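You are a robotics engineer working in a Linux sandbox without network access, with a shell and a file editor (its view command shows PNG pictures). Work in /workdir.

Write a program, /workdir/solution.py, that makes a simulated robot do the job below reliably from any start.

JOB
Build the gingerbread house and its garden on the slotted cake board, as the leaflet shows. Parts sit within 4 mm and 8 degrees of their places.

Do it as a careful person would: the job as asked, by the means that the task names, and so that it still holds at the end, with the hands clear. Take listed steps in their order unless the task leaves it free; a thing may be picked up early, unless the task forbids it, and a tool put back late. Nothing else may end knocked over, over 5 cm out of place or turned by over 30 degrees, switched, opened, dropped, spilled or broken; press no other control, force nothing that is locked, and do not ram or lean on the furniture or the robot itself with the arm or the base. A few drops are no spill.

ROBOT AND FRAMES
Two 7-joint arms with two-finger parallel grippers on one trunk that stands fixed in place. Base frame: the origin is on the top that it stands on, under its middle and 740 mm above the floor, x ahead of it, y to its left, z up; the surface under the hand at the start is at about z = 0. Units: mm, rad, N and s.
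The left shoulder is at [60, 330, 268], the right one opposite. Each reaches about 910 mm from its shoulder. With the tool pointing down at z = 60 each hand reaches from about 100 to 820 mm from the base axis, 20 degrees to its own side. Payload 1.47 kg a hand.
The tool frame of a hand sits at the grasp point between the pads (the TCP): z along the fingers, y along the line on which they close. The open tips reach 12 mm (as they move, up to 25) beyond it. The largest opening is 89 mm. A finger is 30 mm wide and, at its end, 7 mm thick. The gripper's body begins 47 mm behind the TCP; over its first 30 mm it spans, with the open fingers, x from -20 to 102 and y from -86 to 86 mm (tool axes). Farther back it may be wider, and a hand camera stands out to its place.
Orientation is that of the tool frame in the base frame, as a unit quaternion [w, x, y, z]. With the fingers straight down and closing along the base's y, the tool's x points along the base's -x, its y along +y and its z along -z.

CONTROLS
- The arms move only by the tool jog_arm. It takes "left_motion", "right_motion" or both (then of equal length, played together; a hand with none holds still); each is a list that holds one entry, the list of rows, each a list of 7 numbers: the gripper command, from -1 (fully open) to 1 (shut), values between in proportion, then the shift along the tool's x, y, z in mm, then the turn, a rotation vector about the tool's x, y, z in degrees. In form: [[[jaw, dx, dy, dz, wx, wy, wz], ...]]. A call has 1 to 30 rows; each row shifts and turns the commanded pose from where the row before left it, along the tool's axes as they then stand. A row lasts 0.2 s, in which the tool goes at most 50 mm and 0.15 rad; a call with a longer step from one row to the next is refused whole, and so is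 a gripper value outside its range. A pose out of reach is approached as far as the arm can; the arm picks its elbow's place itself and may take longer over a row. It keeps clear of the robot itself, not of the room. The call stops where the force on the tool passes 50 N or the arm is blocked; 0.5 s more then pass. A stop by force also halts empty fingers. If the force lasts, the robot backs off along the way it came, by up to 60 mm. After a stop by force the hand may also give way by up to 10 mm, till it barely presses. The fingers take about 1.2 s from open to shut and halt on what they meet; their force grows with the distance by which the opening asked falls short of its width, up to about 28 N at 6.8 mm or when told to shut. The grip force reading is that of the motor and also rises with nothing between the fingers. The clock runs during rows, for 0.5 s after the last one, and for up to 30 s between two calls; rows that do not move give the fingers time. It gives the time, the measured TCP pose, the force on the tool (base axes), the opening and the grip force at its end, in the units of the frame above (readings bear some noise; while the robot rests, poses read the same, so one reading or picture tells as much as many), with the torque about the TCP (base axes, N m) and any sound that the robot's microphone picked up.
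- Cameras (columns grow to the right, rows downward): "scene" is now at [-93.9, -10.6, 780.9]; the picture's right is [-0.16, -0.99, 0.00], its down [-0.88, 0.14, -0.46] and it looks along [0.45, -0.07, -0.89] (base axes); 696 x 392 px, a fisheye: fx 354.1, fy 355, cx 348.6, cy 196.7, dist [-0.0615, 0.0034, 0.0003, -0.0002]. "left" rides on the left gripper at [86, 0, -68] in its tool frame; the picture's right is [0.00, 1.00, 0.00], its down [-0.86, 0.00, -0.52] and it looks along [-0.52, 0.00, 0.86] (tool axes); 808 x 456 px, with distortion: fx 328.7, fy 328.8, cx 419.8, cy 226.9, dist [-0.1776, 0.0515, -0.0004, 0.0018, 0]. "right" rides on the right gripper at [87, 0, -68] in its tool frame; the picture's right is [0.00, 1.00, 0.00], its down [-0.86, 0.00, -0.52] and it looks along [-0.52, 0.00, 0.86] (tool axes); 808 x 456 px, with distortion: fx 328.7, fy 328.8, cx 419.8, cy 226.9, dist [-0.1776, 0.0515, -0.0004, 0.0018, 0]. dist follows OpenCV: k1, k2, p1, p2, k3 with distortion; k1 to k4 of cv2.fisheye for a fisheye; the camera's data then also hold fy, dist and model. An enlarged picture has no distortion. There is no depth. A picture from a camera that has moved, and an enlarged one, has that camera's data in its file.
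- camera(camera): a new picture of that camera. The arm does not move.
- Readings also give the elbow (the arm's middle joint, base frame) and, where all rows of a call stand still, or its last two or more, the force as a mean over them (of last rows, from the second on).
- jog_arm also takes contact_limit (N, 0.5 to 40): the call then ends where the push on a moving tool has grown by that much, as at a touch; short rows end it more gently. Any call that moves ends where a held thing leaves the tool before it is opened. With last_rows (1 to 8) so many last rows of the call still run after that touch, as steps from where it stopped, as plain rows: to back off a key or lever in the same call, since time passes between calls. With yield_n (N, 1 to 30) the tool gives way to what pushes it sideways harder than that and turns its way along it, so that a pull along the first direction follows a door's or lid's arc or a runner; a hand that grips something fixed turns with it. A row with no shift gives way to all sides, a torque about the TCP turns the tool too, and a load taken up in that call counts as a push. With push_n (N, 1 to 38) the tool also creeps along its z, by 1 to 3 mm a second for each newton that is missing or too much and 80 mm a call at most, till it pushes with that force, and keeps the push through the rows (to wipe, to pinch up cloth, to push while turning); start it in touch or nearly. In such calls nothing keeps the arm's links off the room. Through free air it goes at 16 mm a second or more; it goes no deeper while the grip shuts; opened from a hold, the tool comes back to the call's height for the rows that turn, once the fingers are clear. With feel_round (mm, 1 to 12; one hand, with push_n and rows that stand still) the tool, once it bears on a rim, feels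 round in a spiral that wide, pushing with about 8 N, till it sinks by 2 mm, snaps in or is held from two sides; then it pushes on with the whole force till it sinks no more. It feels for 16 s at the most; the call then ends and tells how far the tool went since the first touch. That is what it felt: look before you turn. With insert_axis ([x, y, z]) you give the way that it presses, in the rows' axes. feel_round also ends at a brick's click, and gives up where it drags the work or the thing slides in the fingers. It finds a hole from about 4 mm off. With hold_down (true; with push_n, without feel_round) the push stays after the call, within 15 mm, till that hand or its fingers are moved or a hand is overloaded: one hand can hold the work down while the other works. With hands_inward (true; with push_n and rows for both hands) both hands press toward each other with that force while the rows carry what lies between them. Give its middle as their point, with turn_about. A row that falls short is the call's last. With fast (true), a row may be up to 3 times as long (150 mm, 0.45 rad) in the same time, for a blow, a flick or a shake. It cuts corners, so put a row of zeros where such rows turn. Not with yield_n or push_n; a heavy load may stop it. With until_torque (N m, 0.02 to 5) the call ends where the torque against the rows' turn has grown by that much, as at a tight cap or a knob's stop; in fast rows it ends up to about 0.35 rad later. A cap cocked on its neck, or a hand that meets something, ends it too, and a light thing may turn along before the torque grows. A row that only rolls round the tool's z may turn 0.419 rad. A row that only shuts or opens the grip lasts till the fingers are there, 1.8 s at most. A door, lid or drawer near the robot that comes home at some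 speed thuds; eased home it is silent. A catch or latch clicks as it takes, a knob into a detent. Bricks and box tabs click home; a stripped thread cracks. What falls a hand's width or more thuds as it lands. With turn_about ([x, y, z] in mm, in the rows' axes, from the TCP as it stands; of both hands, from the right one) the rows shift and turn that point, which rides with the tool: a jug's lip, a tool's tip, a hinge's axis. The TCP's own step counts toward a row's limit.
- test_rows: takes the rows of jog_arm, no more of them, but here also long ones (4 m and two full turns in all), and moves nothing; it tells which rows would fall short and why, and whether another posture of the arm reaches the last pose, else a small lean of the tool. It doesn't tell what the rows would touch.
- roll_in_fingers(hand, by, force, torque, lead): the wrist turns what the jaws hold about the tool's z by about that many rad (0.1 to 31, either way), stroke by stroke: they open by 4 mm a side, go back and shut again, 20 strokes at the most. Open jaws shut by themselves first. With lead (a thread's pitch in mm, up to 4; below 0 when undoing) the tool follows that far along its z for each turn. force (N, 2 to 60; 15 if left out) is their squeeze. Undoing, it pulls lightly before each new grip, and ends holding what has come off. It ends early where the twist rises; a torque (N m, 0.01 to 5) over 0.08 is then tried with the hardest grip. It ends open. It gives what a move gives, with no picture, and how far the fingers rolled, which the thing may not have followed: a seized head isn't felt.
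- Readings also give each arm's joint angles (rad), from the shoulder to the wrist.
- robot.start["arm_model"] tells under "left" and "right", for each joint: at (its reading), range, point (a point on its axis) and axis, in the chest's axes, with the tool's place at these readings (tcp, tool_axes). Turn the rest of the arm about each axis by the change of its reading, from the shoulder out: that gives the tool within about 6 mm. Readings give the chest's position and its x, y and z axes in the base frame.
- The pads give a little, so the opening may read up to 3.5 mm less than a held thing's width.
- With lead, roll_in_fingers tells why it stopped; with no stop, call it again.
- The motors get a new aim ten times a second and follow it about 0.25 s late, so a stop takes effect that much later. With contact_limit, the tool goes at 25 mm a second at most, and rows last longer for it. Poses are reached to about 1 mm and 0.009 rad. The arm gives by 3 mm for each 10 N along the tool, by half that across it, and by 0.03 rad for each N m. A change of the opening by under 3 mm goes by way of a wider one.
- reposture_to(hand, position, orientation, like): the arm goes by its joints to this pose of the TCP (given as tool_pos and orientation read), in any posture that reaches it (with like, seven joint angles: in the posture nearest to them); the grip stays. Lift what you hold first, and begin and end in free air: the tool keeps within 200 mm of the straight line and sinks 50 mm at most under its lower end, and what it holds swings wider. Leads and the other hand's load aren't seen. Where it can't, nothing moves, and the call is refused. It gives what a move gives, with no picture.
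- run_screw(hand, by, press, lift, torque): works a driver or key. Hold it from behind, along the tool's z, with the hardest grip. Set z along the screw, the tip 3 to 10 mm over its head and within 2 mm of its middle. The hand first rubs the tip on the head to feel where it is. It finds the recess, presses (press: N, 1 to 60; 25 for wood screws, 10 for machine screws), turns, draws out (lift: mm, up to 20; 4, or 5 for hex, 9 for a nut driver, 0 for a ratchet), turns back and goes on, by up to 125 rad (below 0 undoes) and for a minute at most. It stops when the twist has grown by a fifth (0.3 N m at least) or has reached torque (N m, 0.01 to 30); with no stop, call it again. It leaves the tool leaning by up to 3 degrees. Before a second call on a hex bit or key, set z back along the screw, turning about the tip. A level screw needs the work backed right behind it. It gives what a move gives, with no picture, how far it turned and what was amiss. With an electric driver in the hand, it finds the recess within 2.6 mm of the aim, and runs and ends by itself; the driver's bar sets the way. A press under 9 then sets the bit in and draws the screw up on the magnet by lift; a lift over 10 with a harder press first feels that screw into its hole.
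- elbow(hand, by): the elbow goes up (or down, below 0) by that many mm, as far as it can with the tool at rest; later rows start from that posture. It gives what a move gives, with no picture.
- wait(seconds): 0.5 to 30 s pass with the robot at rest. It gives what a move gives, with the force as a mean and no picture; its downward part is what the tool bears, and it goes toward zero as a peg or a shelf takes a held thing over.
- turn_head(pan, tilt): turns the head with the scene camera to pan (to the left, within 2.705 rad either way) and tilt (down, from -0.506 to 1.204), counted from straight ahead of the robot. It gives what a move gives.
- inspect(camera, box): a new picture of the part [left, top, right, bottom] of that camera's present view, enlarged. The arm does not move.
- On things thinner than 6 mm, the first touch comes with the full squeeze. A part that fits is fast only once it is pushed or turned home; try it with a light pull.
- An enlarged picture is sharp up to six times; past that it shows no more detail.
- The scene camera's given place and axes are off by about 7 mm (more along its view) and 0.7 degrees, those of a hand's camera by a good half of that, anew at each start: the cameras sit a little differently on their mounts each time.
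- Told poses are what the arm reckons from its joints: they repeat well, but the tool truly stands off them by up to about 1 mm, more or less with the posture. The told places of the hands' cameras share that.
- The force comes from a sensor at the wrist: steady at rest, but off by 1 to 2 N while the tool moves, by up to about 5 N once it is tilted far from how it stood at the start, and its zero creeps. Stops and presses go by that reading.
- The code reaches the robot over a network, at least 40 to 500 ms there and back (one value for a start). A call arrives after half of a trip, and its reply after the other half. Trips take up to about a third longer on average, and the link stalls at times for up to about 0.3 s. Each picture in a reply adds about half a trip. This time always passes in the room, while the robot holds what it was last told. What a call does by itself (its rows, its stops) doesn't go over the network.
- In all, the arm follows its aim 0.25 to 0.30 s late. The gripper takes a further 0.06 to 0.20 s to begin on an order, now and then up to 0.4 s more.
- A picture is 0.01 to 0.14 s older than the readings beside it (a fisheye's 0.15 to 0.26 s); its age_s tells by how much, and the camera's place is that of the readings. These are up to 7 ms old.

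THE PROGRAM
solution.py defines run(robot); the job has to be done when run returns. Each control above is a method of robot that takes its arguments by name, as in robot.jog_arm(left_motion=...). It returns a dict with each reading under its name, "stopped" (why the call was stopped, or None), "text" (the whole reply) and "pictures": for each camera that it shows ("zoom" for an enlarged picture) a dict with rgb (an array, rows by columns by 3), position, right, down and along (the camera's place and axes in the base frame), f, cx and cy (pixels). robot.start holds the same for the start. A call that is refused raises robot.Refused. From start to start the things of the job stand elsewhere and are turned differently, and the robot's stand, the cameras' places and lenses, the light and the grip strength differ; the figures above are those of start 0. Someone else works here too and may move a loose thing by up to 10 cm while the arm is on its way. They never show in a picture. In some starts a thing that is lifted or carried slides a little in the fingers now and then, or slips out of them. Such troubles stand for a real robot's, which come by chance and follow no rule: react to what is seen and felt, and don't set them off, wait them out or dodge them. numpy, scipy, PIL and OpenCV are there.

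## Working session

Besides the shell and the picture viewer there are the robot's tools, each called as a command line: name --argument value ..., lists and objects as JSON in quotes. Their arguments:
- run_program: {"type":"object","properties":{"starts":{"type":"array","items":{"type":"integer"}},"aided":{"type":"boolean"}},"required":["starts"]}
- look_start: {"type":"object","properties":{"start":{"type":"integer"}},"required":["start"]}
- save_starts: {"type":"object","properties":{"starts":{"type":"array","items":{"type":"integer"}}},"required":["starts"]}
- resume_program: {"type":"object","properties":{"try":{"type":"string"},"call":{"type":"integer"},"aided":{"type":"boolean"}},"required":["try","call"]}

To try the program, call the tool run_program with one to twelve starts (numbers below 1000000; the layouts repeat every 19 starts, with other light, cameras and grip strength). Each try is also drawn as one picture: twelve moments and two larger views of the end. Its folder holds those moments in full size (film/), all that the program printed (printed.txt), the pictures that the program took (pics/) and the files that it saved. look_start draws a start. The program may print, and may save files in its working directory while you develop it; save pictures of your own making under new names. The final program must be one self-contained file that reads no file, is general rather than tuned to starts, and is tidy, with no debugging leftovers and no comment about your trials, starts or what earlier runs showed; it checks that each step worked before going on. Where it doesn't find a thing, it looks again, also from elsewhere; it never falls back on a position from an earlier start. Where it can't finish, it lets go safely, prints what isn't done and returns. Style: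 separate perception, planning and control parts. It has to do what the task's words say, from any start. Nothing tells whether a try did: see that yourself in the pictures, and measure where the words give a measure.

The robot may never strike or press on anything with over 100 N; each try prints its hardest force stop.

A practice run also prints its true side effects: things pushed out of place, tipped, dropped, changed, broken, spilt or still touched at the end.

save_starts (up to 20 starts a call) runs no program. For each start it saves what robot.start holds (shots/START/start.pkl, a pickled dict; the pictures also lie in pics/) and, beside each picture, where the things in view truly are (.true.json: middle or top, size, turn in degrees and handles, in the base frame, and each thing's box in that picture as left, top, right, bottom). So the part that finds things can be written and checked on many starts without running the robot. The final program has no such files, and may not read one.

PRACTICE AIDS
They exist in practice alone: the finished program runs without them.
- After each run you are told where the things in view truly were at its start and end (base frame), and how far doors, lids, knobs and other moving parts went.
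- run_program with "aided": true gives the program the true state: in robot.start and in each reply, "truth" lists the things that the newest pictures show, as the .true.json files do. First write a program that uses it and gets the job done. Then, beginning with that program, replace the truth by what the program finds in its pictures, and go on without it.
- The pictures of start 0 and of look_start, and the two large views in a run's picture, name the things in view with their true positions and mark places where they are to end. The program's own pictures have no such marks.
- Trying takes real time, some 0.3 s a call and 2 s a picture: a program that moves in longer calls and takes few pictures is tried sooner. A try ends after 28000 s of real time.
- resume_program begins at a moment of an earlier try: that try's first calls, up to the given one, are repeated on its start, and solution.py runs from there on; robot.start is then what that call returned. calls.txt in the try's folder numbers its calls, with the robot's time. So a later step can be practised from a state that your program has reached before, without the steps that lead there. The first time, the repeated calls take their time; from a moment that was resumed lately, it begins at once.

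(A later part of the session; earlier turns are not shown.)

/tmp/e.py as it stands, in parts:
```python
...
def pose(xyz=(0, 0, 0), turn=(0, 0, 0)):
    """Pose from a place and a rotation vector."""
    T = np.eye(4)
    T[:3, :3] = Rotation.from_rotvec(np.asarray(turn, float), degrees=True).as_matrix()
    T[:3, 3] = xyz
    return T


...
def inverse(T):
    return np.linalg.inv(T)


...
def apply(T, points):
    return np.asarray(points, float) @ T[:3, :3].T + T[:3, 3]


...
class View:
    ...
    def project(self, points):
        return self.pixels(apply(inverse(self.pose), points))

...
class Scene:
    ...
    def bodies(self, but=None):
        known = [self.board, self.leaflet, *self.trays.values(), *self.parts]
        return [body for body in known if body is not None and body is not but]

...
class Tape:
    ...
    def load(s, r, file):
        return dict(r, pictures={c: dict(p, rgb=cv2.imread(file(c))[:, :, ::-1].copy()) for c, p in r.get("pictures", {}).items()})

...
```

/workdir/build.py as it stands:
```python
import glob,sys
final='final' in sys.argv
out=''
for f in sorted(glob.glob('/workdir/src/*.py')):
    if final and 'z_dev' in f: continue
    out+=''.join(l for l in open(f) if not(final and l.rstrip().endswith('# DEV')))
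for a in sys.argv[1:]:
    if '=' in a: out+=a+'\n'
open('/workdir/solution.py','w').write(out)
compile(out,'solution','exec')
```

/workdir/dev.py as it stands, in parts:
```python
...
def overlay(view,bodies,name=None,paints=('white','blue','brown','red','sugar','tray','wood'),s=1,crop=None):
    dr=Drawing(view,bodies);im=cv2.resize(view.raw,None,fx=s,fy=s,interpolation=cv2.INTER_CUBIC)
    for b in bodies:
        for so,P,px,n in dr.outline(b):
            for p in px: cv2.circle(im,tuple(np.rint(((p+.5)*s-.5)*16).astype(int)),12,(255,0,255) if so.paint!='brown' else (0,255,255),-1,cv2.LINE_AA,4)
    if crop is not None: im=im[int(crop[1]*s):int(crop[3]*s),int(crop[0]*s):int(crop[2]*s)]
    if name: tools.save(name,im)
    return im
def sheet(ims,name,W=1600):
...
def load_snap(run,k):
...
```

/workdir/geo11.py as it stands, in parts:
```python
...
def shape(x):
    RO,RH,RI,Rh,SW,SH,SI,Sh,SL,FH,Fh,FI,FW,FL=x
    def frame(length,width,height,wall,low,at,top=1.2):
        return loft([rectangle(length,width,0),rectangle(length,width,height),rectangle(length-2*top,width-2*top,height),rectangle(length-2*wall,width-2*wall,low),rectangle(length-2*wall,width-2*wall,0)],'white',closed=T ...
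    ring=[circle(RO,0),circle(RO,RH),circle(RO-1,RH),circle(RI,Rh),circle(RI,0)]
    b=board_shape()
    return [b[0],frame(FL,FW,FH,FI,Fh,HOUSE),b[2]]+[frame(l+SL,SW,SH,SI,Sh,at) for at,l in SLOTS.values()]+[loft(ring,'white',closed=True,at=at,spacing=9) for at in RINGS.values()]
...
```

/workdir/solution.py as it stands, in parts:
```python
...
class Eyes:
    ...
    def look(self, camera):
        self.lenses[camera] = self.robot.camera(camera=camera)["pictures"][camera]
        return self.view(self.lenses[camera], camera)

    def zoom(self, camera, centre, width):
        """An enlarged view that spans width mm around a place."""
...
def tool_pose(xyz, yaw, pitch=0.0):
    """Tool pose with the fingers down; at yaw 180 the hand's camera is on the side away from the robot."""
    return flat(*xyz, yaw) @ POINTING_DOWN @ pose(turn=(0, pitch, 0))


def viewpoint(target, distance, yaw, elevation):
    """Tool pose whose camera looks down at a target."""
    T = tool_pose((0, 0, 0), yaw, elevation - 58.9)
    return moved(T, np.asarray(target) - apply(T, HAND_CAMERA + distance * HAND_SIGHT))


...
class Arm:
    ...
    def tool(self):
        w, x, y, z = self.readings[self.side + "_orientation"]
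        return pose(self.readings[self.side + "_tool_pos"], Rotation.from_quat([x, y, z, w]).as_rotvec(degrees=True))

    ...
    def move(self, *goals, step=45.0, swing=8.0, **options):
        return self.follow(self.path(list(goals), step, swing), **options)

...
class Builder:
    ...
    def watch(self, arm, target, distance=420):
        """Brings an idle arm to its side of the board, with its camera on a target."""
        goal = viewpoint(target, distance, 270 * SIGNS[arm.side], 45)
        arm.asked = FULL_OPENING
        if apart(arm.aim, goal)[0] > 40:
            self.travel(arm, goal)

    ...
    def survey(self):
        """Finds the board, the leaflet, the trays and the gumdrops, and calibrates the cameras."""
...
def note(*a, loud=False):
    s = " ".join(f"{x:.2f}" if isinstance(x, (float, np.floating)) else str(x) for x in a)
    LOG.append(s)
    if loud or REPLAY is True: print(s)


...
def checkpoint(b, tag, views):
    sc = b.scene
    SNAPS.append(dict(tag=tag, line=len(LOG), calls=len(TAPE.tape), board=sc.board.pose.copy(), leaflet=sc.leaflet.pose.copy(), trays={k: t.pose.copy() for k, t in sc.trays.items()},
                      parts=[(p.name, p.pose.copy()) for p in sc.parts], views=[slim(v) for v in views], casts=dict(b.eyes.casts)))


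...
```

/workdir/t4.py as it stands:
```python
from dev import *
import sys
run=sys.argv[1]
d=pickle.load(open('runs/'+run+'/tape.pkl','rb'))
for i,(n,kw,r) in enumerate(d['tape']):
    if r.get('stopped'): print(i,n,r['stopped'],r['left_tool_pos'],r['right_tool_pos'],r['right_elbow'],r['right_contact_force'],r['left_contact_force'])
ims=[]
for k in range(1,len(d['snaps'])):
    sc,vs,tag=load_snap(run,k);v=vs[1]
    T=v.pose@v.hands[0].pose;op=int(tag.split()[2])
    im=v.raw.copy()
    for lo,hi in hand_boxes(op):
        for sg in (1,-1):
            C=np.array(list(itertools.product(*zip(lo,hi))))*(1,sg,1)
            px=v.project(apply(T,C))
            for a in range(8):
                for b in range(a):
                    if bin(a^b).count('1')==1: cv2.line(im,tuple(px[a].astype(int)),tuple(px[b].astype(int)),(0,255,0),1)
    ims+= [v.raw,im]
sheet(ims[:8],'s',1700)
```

View /workdir/v/s.png

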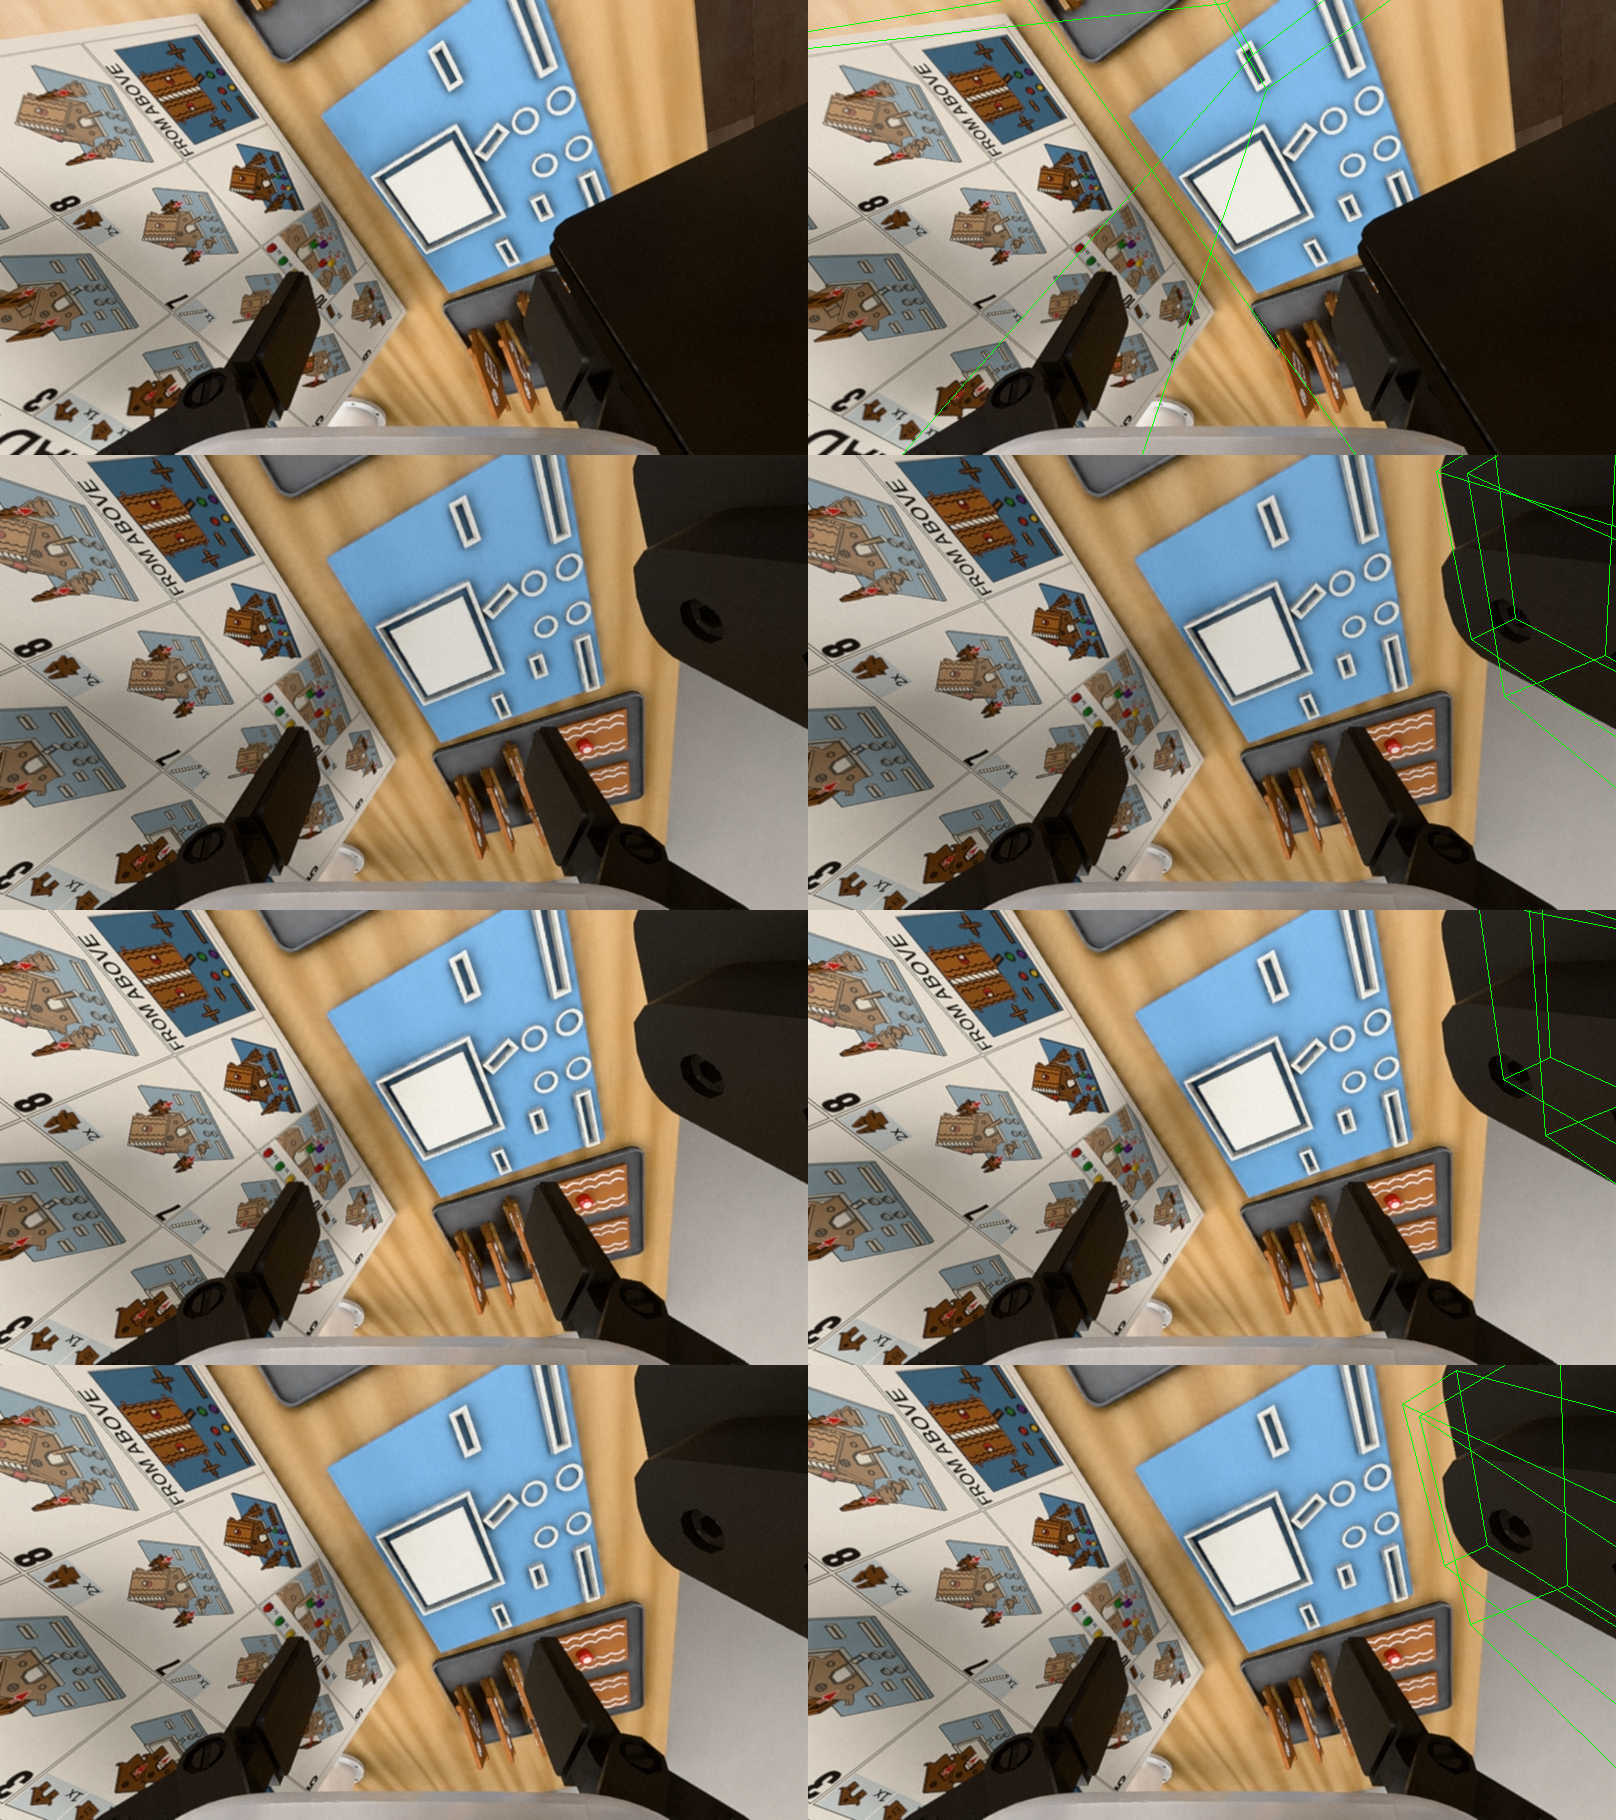

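```bash
cd /workdir && python3 build.py && cat >> solution.py <<'E'
def _run(robot):
    b=Builder(robot); L,R=b.arms['left'],b.arms['right']
    b.survey()
    b.watch(R,(500,150,200),420)
    note(R.move(viewpoint((500,150,300),330,-270,20)),R.tool[:3,3]-R.aim[:3,3],loud=True)
    note(R.move(viewpoint((500,150,330),330,-270,8)),R.tool[:3,3]-R.aim[:3,3],loud=True)
    for yaw,op in ((180,26),(90,26),(90,16),(90,36),(270,26)):
        L.asked=op
        note(L.move(tool_pose((500,150,260),yaw)),loud=True)
        vs=[b.eyes.look('right'),b.eyes.zoom('right',L.tool[:3,3]+(0,0,70),420)]
        checkpoint(b,'hand %d %d'%(yaw,op),vs)
E
```

```text
(no output)
```

run_program --starts '[0]'

```text
start 0: the program ran to its end; ended at 60 s after 38 calls; force stops 0; side effects: none; picture: runs/021_start0/film.png
truly, at the start (base frame, mm): slotted cake board middle [496.0, 48.0, 12.0], turned 93.0 degrees; gingerbread door gable middle [435.0, -235.0, 56.0], turned 90.0 degrees; gingerbread window gable middle [390.0, -235.0, 56.0], turned 90.0 degrees; gingerbread side wall middle [480.0, -291.0, 34.0], turned 90.0 degrees; gingerbread roof panel middle [581.0, -291.0, 15.0], turned 90.0 degrees; gingerbread tree foot middle [435.0, 305.0, 35.0], turned 90.0 degrees; gingerbread tree top middle [390.0, 305.0, 43.0], turned 90.0 degrees; gingerbread fence middle [480.0, 301.0, 23.0], turned 90.0 degrees; gingerbread side wall middle [480.0, -179.0, 34.0], turned 90.0 degrees; gingerbread roof panel middle [581.0, -179.0, 15.0], turned 90.0 degrees; gingerbread tree foot middle [435.0, 405.0, 35.0], turned 90.0 degrees; gingerbread tree top middle [390.0, 405.0, 43.0], turned 90.0 degrees; gingerbread fence middle [480.0, 409.0, 23.0], turned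 90.0 degrees; gingerbread door middle [525.0, 305.0, 28.0], turned 90.0 degrees; gingerbread heart middle [525.0, 405.0, 27.0], turned 90.0 degrees; peppermint stick middle [573.0, 355.0, 17.0], turned 0.0 degrees
truly, at the end (base frame, mm): slotted cake board middle [496.0, 48.0, 12.0], turned 93.0 degrees; gingerbread door gable middle [435.0, -235.0, 56.0], turned 90.0 degrees; gingerbread window gable middle [390.0, -235.0, 56.0], turned 90.0 degrees; gingerbread side wall middle [480.0, -291.0, 34.0], turned 90.0 degrees; gingerbread roof panel middle [581.0, -291.0, 15.0], turned 90.0 degrees; gingerbread tree foot middle [435.0, 305.0, 35.0], turned 90.0 degrees; gingerbread tree top middle [390.0, 305.0, 43.0], turned 90.0 degrees; gingerbread fence middle [480.0, 301.0, 23.0], turned 90.0 degrees; gingerbread side wall middle [480.0, -179.0, 34.0], turned 90.0 degrees; gingerbread roof panel middle [581.0, -179.0, 15.0], turned 90.0 degrees; gingerbread tree foot middle [435.0, 405.0, 35.0], turned 90.0 degrees; gingerbread tree top middle [390.0, 405.0, 43.0], turned 90.0 degrees; gingerbread fence middle [480.0, 409.0, 23.0], turned 90.0 degrees; gingerbread door middle [525.0, 305.0, 28.0], turned 90.0 degrees; gingerbread heart middle [525.0, 405.0, 27.0], turned 90.0 degrees; peppermint stick middle [573.0, 355.0, 17.0], turned 0.0 degrees
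None [-0.    0.05 -0.06]
None [ 0.07  0.05 -0.62]
None
None
None
None
None
```

```bash
cd /workdir && python3 t4.py 021_start0
```

```text
(no output)
```

View /workdir/v/s.png

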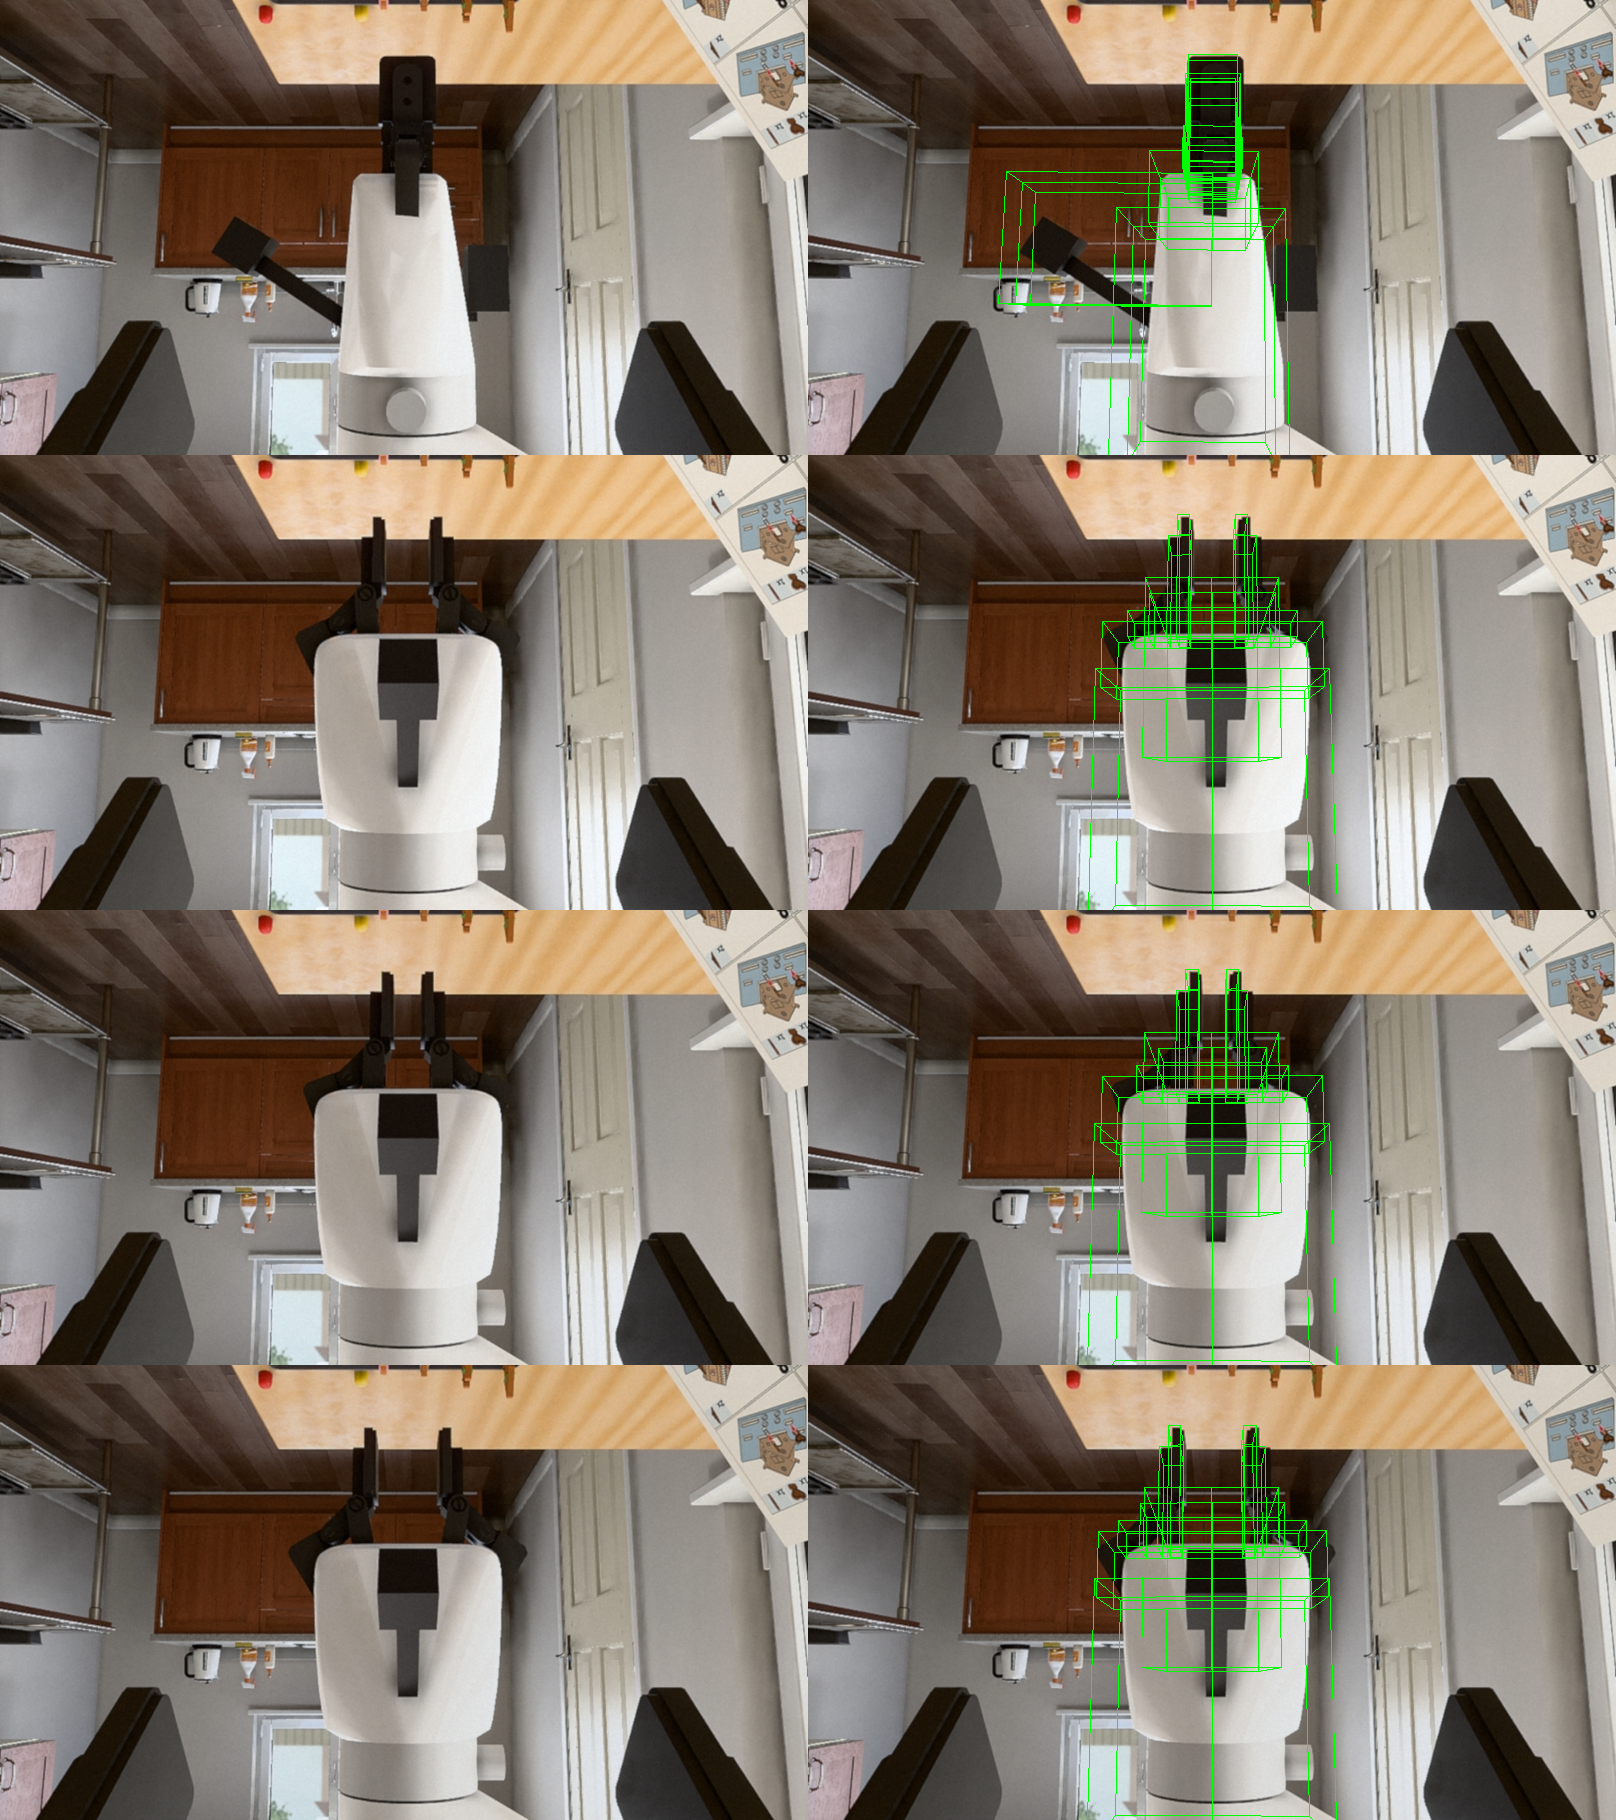

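```bash
cd /workdir && cat > t5.py <<'E'
from dev import *
ims=[]
for k,axis in ((1,0),(2,1),(5,1)):
    sc,vs,tag=load_snap('021_start0',k);v=vs[1]
    T=v.pose@v.hands[0].pose
    s=4;a=np.arange(-75,(115 if axis==0 else 75),1/s);z=np.arange(-190,35,1/s)
    A,Z=np.meshgrid(a,z);P=np.zeros(A.shape+(3,));P[...,axis]=A;P[...,2]=Z
    px=v.project(apply(T,P)).astype(np.float32)
    im=cv2.remap(v.raw,px[...,0],px[...,1],cv2.INTER_CUBIC);im=(255*(im/255.)**.55).astype(np.uint8)
    for x in range(-70,115,10):
        u=int((x-a[0])*s);cv2.line(im,(u,0),(u,im.shape[0]),(0,255,0) if x%50 else (255,0,0),1);cv2.putText(im,str(x),(u+1,12),0,.4,(255,255,0))
    for y in range(-190,35,10):
        u=int((y-z[0])*s);cv2.line(im,(0,u),(im.shape[1],u),(0,255,0) if y%50 else (255,0,0),1);cv2.putText(im,str(y),(1,u-1),0,.4,(255,255,0))
    ims.append(im);print(apply(inverse(T),v.pose[:3,3]))
sheet(ims,'s',2000)
E
python3 t5.py
```

```text
[  -1.03  329.26 -119.58]
[ 329.8     0.52 -119.22]
[-329.66   -2.16 -118.85]
```

View /workdir/v/s.png

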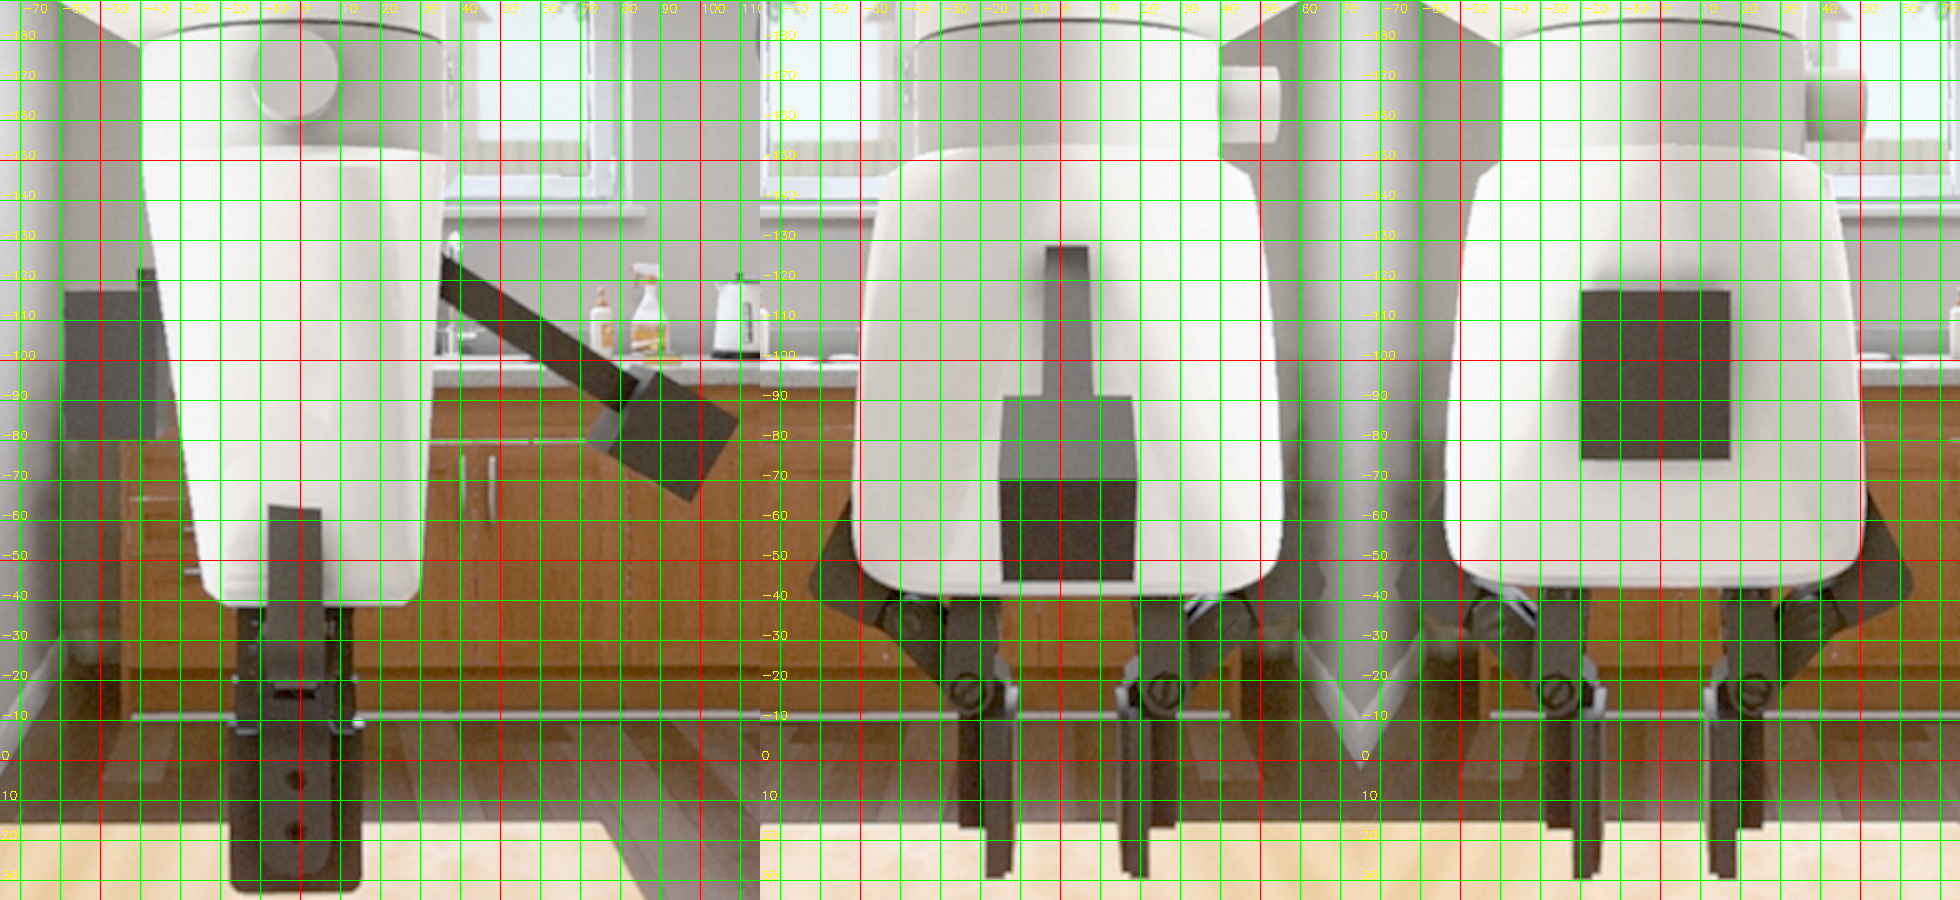

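```bash
cd /workdir && cat > t6.py <<'E'
import pickle,sys,numpy as np
d=pickle.load(open('runs/'+sys.argv[1]+'/tape.pkl','rb'))
a,b=int(sys.argv[2]),int(sys.argv[3])
for i,(n,kw,r) in list(enumerate(d['tape']))[a:b]:
    s='left' if 'left_motion' in kw else 'right' if 'right_motion' in kw else None
    if s: last=s
    print(i,n,s or kw, r.get('time'), *( [len(kw[s+'_motion'][0]),r[s+'_tool_pos'],r[s+'_contact_force'],r[s+'_width'],r[s+'_grip_force']] if s else []),r.get('stopped') or '')
E
sed -n '/=====/,$p' runs/019_start1/log.txt | cut -c1-170 | head -20; python3 t6.py 019_start1 22 60; echo; awk -v pat="roof" '/^=====/{on=($0~pat)} on' runs/019_start6/log.txt | grep -v "^fits\|^elbow" | cut -c1-190
```

```text
===== window gable 34.80
plan right grip [-0.   0.  92.2  0.  -0.   0. ] open 25 cost 1.79
travel left [438.88 191.79 301.77] 270.00 miss [-1.08 -0.89 -0.47] 0.34 stretch 410.92 elbow [26.0, 364.0, 561.9] None
travel right [ 428.75 -340.59  168.  ] -266.28 miss [-0.15  0.49 -0.5 ] 0.29 stretch 327.72 elbow [35.0, -344.0, 564.0] None
pre#1 [-0.   -0.15 -0.05 -0.08  0.03  0.  ] agree [(0.86, 181)] truth-est [-1.8  0.6 -0.5] yaw 0.3 tilt 0
down None [ 0.53 -0.06  0.45] [ 0.2 -0.2  0. ]
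grip 5.80 6.00 21.80 [-0.3 -0.2  0.1]
TROUBLE window gable it did not come along
cpu 6.27 calls 33 shots 15
22 jog_arm right 48.0 22 [428.6, -340.1, 167.5] [0.1, 0.1, -0.3] 25.2 0.0 
23 camera {'camera': 'right'} None 
24 jog_arm right 49.7 1 [429.1, -340.9, 141.1] [0.0, 0.1, 0.0] 25.2 0.0 
25 jog_arm right 52.4 9 [429.3, -340.6, 96.9] [0.2, -0.2, 0.0] 25.2 0.0 
26 jog_arm right 53.9 1 [429.0, -340.6, 96.6] [-0.1, 0.0, 0.1] 6.5 22.1 
27 wait {'seconds': 0.5} 55.2 
28 jog_arm right 57.4 3 [428.9, -340.5, 109.3] [-0.1, 0.2, 0.1] 6.5 0.4 stopped in row 3 (right hand): the held thing left the tool; the commanded pose is now the measured one
29 camera {'camera': 'left'} None 
30 camera {'camera': 'right'} None 
31 camera {'camera': 'scene'} None 
32 jog_arm left 60.2 2 [438.2, 191.1, 360.8] [0.2, 0.1, -0.3] 88.7 0.2 

===== roof panel 245.70
plan right grip [ 3.02  3.02 35.98 -3.93  9.48 44.88] open 38 cost 3.84
travel left [451.15 343.34 400.77] 270.00 miss [-1.05  1.86 -0.97] 0.38 stretch 493.27 elbow [35.8, 341.0, 565.2] None
travel right [ 568.24 -230.86   86.78] -136.42 miss [ 0.96 -0.94 -0.08] 0.54 stretch 410.19 elbow [188.1, -299.8, 535.0] None
pre#26 [-0.19  0.26 -0.43 -0.92  0.06  0.24] agree [(1.0, 218)] truth-est [-0.5  1.4  0.6] yaw 0.2 tilt 0
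down None [0.12 0.62 0.1 ] [0.3 0.2 0. ]
grip 17.20 17.60 0.00 [0.3 0.  0. ]
grip 17.10 17.60 0.00 [0.3 0.2 0.1]
grip 17.00 16.40 0.10 [0.2 0.1 0.2]
grip 16.90 16.40 0.10 [0.3 0.1 0.1]
grip 16.80 16.40 0.10 [0.2 0.2 0.1]
grip 16.70 16.40 0.10 [0.2 0.1 0.1]
grip 16.60 16.40 0.10 [0.2 0.2 0.1]
grip 16.50 16.40 0.10 [ 0.2 -0.1  0.2]
TROUBLE roof panel the fingers closed on nothing
===== roof panel 298.70
plan right grip [-0.   0.  34.1  0.  -0.   0. ] open 38 cost 1.03
travel left [446.91 277.69 400.77] 270.00 miss [-0.41  1.01 -0.27] 0.38 stretch 483.91 elbow [27.0, 337.0, 563.9] None
travel right [ 571.46 -228.73   84.46] -181.18 miss [ 0.34 -0.47  0.04] 0.47 stretch 448.75 elbow [202.9, -276.0, 523.0] None
pre#28 [ 0.7  -0.16  0.02 -0.04 -0.01 -1.24] agree [(0.06, 207)] truth-est [-21.8 -19.8   0.6] yaw -1.6 tilt 0
TROUBLE roof panel it is not where it was
```

```bash
cd /workdir && cat > t7.py <<'E'
from dev import *
ims=[]
for run,k,cams in (('019_start6',26,['right']),('019_start6',27,['right','scene']),('019_start6',28,['right']),('019_start1',2,['right','scene'])):
    sc,vs,tag=load_snap(run,k)
    for v in vs:
        if v.camera in cams: ims.append(overlay(v,sc.bodies(),s=800/v.size[0]))
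sheet(ims,'s',1610)
E
python3 t7.py; python3 - <<'E'
import pickle
d=pickle.load(open('/workdir/runs/019_start6/tape.pkl','rb'))
last={}
for i,(n,kw,r) in enumerate(d['tape']):
    for x in r.get('truth') or []:
        if 'roof' in x['name'] or 'tray' in x['name']:
            c=tuple(round(v) for v in x['centre'])+(x['yaw'],x['tilt'])
            if c not in last: last[c]=1;print(i,r.get('time'),x['name'],c)
E
```

```text
0 0.0 gingerbread roof panel (567, -340, 15, 88.0, 0)
0 0.0 gingerbread roof panel (570, -228, 15, 88.0, 0)
91 150.0 gingerbread roof panel (568, -339, 15, 89.0, 0)
91 150.0 gingerbread roof panel (571, -227, 15, 89.0, 0)
158 257.2 gingerbread roof panel (549, -248, 15, 86.0, 0)
```

View /workdir/v/s.png

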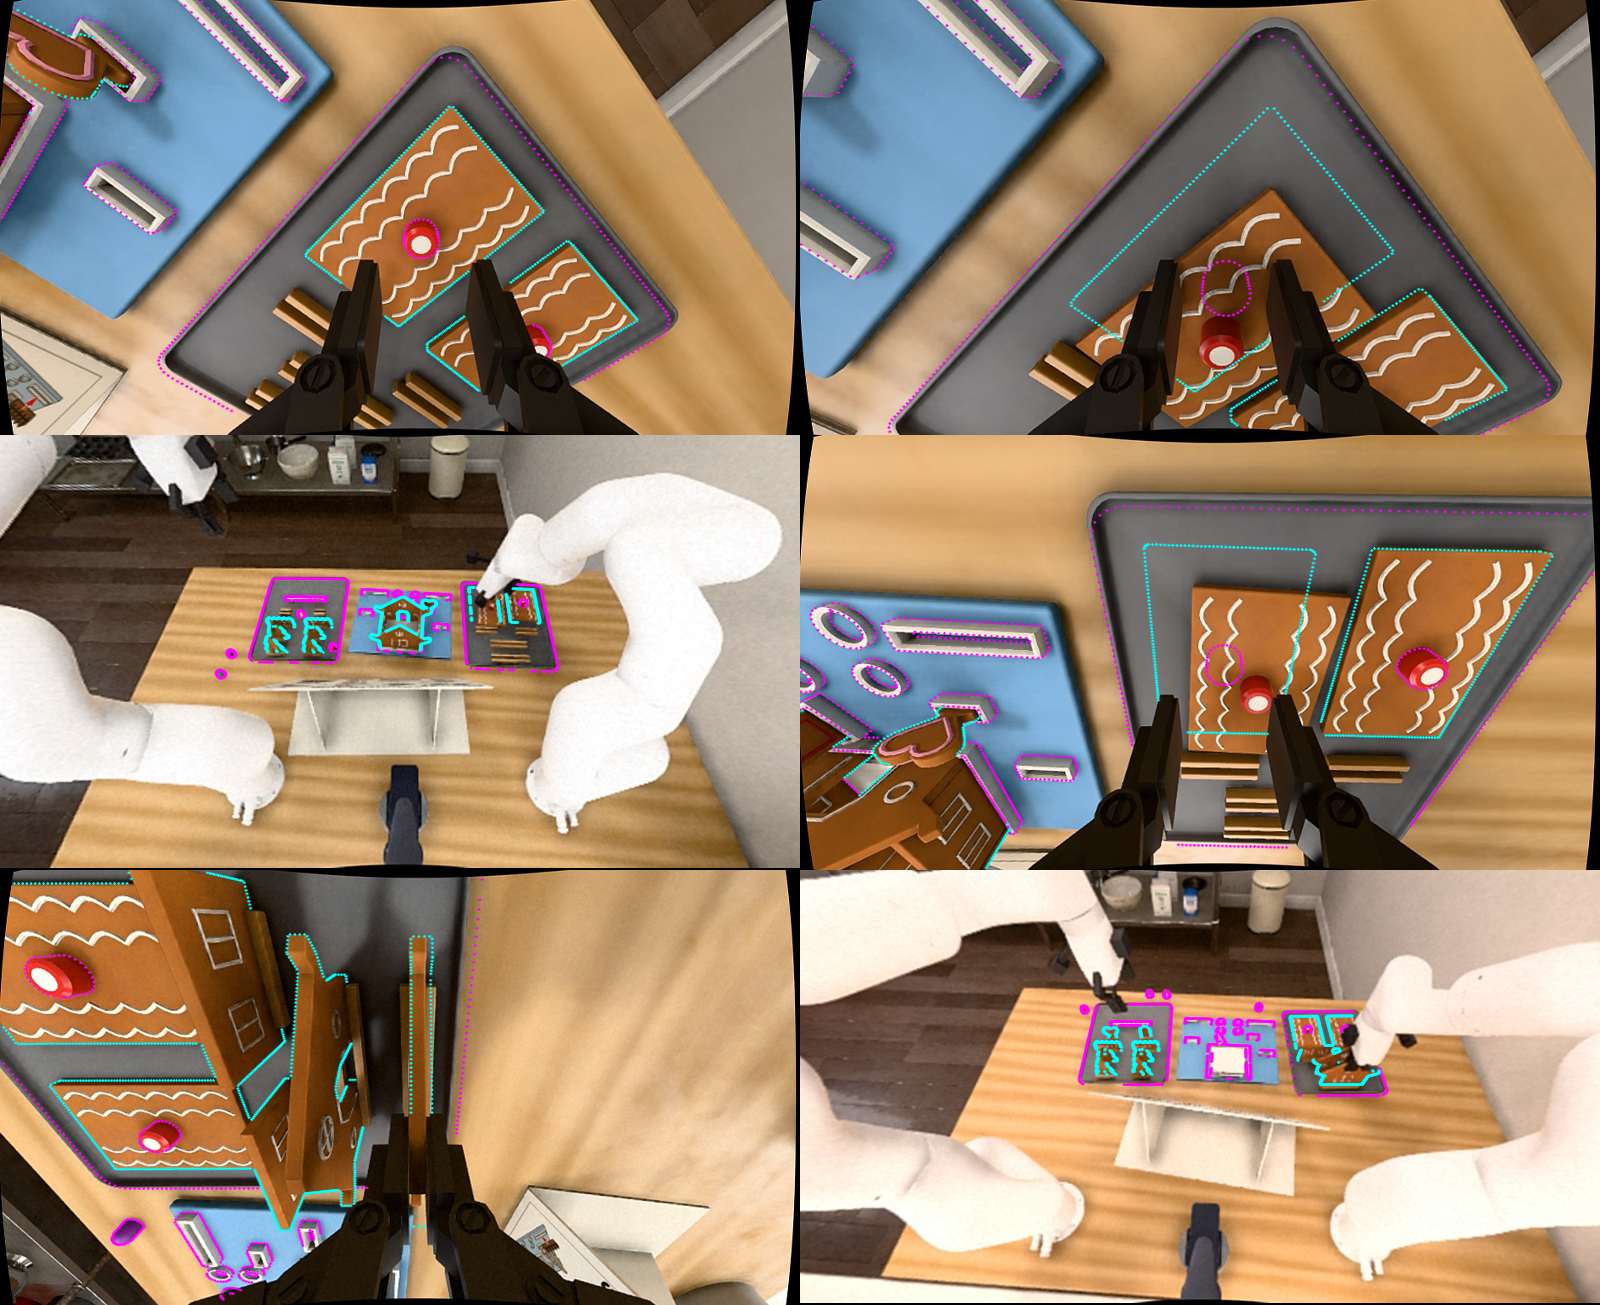

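```bash
cd /workdir && python3 - <<'E'
import pickle,glob,re
for f in sorted(glob.glob('runs/*/tape.pkl')):
    d=pickle.load(open(f,'rb'))
    if not isinstance(d,dict) or 'tape' not in d: continue
    log=open(f.replace('tape.pkl','log.txt')).read()
    ev=[(i,r.get('time'),r['stopped'][14:70]) for i,(n,kw,r) in enumerate(d['tape']) if r.get('stopped') and 'left the tool' in r['stopped']]
    big=[l[:60] for l in log.split('\n') if l.startswith('held#') and max(abs(float(x)) for x in re.search(r'\[(.*?)\]',l).group(1).split()[:3])>2.5]
    print(f[5:-9],len(d['tape']),log.count('\ngrip'),ev,big,[l for l in log.split('\n') if 'HEARD' in l or 'SLID' in l][:3])
E
```

```text
010_start0 164 7 [] [] ['HEARD heard: crash call 131']
010_start12 4 0 [] [] []
010_start16 119 4 [] [] []
010_start8 109 4 [] ['held#13 [ 6.38  0.2  -0.47 -0.15  0.29  0.01] agree [(0.84, '] []
013_start0 40 1 [] ['held#3 [ 3.9   0.11 -0.13  0.09  0.39  0.11] agree [(0.88, 9'] []
013_start12 41 1 [] [] []
013_start16 41 1 [] [] []
013_start8 40 1 [] [] []
014_start0 275 10 [] [] []
014_start12 233 6 [] [] []
015_start0 398 21 [(368, 505.3, ' 3 (left hand): the held thing left the tool; the comman')] [] ['BOARD SLID [ 1.   -1.74  0.    0.    0.    0.02]', 'BOARD SLID [-1.07  3.26  0.    0.    0.    0.1 ]', 'BOARD SLID [-0.38 -2.07  0.    0.    0.   -0.11]']
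015_start12 401 22 [(373, 466.7, ' 3 (left hand): the held thing left the tool; the comman')] ['held#26 [ 0.59  1.47 -2.83  1.51 -0.49  0.83] agree [(0.87, '] []
015_start5 352 19 [] ['held#15 [ 4.71 -0.64  1.68 -0.74 -3.38 -1.2 ] agree [(0.92, ', 'held#32 [-1.84 -0.21  2.87  0.05  1.44 -2.21] agree [(0.57, ', 'held#63 [ 2.79 -0.42 -2.61 -0.05 -5.75 -0.  ] agree [(1.0, 2'] []
015_start8 297 15 [(293, 419.4, ' 5 (left hand): the held thing left the tool; the comman')] ['held#31 [ 3.32 -0.44 -3.98 -0.15 -1.42  0.67] agree [(0.83, ', 'held#32 [-4.21 -0.07  3.72  0.16  1.56 -0.42] agree [(0.73, ', 'held#33 [-3.75  0.65  2.28  0.21  0.51 -0.13] agree [(0.74, '] []
016_start0 25 0 [] [] []
017_start0 144 0 [(43, 67.1, ' 1 (left hand): the held thing left the tool; the comman'), (51, 74.5, ' 1 (left hand): the held thing left the tool; the comman')] [] []
018_start0 224 10 [] ['held#15 [-0.33  0.63  3.74  0.08  1.89  0.  ] agree [(0.61, '] []
019_start1 33 1 [(28, 57.4, ' 3 (right hand): the held thing left the tool; the comma')] [] []
019_start10 385 19 [] ['held#6 [  0.56   0.23 -15.72   0.43   0.08   0.08] agree [(0', 'held#10 [  0.24   0.64 -12.31   0.55  -0.23  -0.88] agree [(', 'held#19 [ 0.68 -0.25 -3.85 -0.25 -0.84 -0.13] agree [(1.0, 2', 'held#32 [-1.   -1.5   3.64 -0.7   1.78 -0.19] agree [(0.75, '] []
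019_start2 393 19 [] ['held#26 [-2.03  0.53 -5.06 -1.37  1.73 -0.06] agree [(0.78, '] []
019_start3 368 16 [] ['held#27 [-0.08 -0.49 -3.37 -0.34 -0.59  0.04] agree [(0.83, ', 'held#31 [ 4.04  1.01 -3.81  0.34 -1.68  0.47] agree [(0.76, ', 'held#32 [-3.26 -0.94  3.07 -0.26  0.83 -0.4 ] agree [(0.82, '] []
019_start4 431 19 [] [] []
019_start6 448 25 [] ['held#15 [ 2.87  0.09 -0.95 -0.01 -1.37  0.01] agree [(0.0, 1', 'held#24 [ 0.07 -0.89 -2.9  -0.03 -0.45  0.15] agree [(0.75, '] []
019_start7 414 20 [] ['held#2 [ 2.56 -1.42 -0.31 -0.65  0.13  0.03] agree [(1.0, 92', 'held#14 [ 2.65  0.6  -1.11 -0.29  0.27 -0.02] agree [(0.89, ', 'held#23 [-1.24 -0.22 -4.23  0.11  0.45  0.01] agree [(0.89, '] []
019_start9 434 20 [] ['held#15 [ 4.04  0.52 -0.91 -0.06 -1.85  0.19] agree [(0.5, 6', 'held#19 [-3.11  0.66  1.    0.24  4.45 -0.12] agree [(0.52, ', 'held#30 [ 3.12  0.52 -3.42  0.23 -2.11  0.85] agree [(0.79, ', 'held#31 [-3.26 -1.21  3.47 -0.43  0.84 -1.01] agree [(0.82, '] []
020_start0 35 0 [] [] []
021_start0 39 0 [] [] []
```

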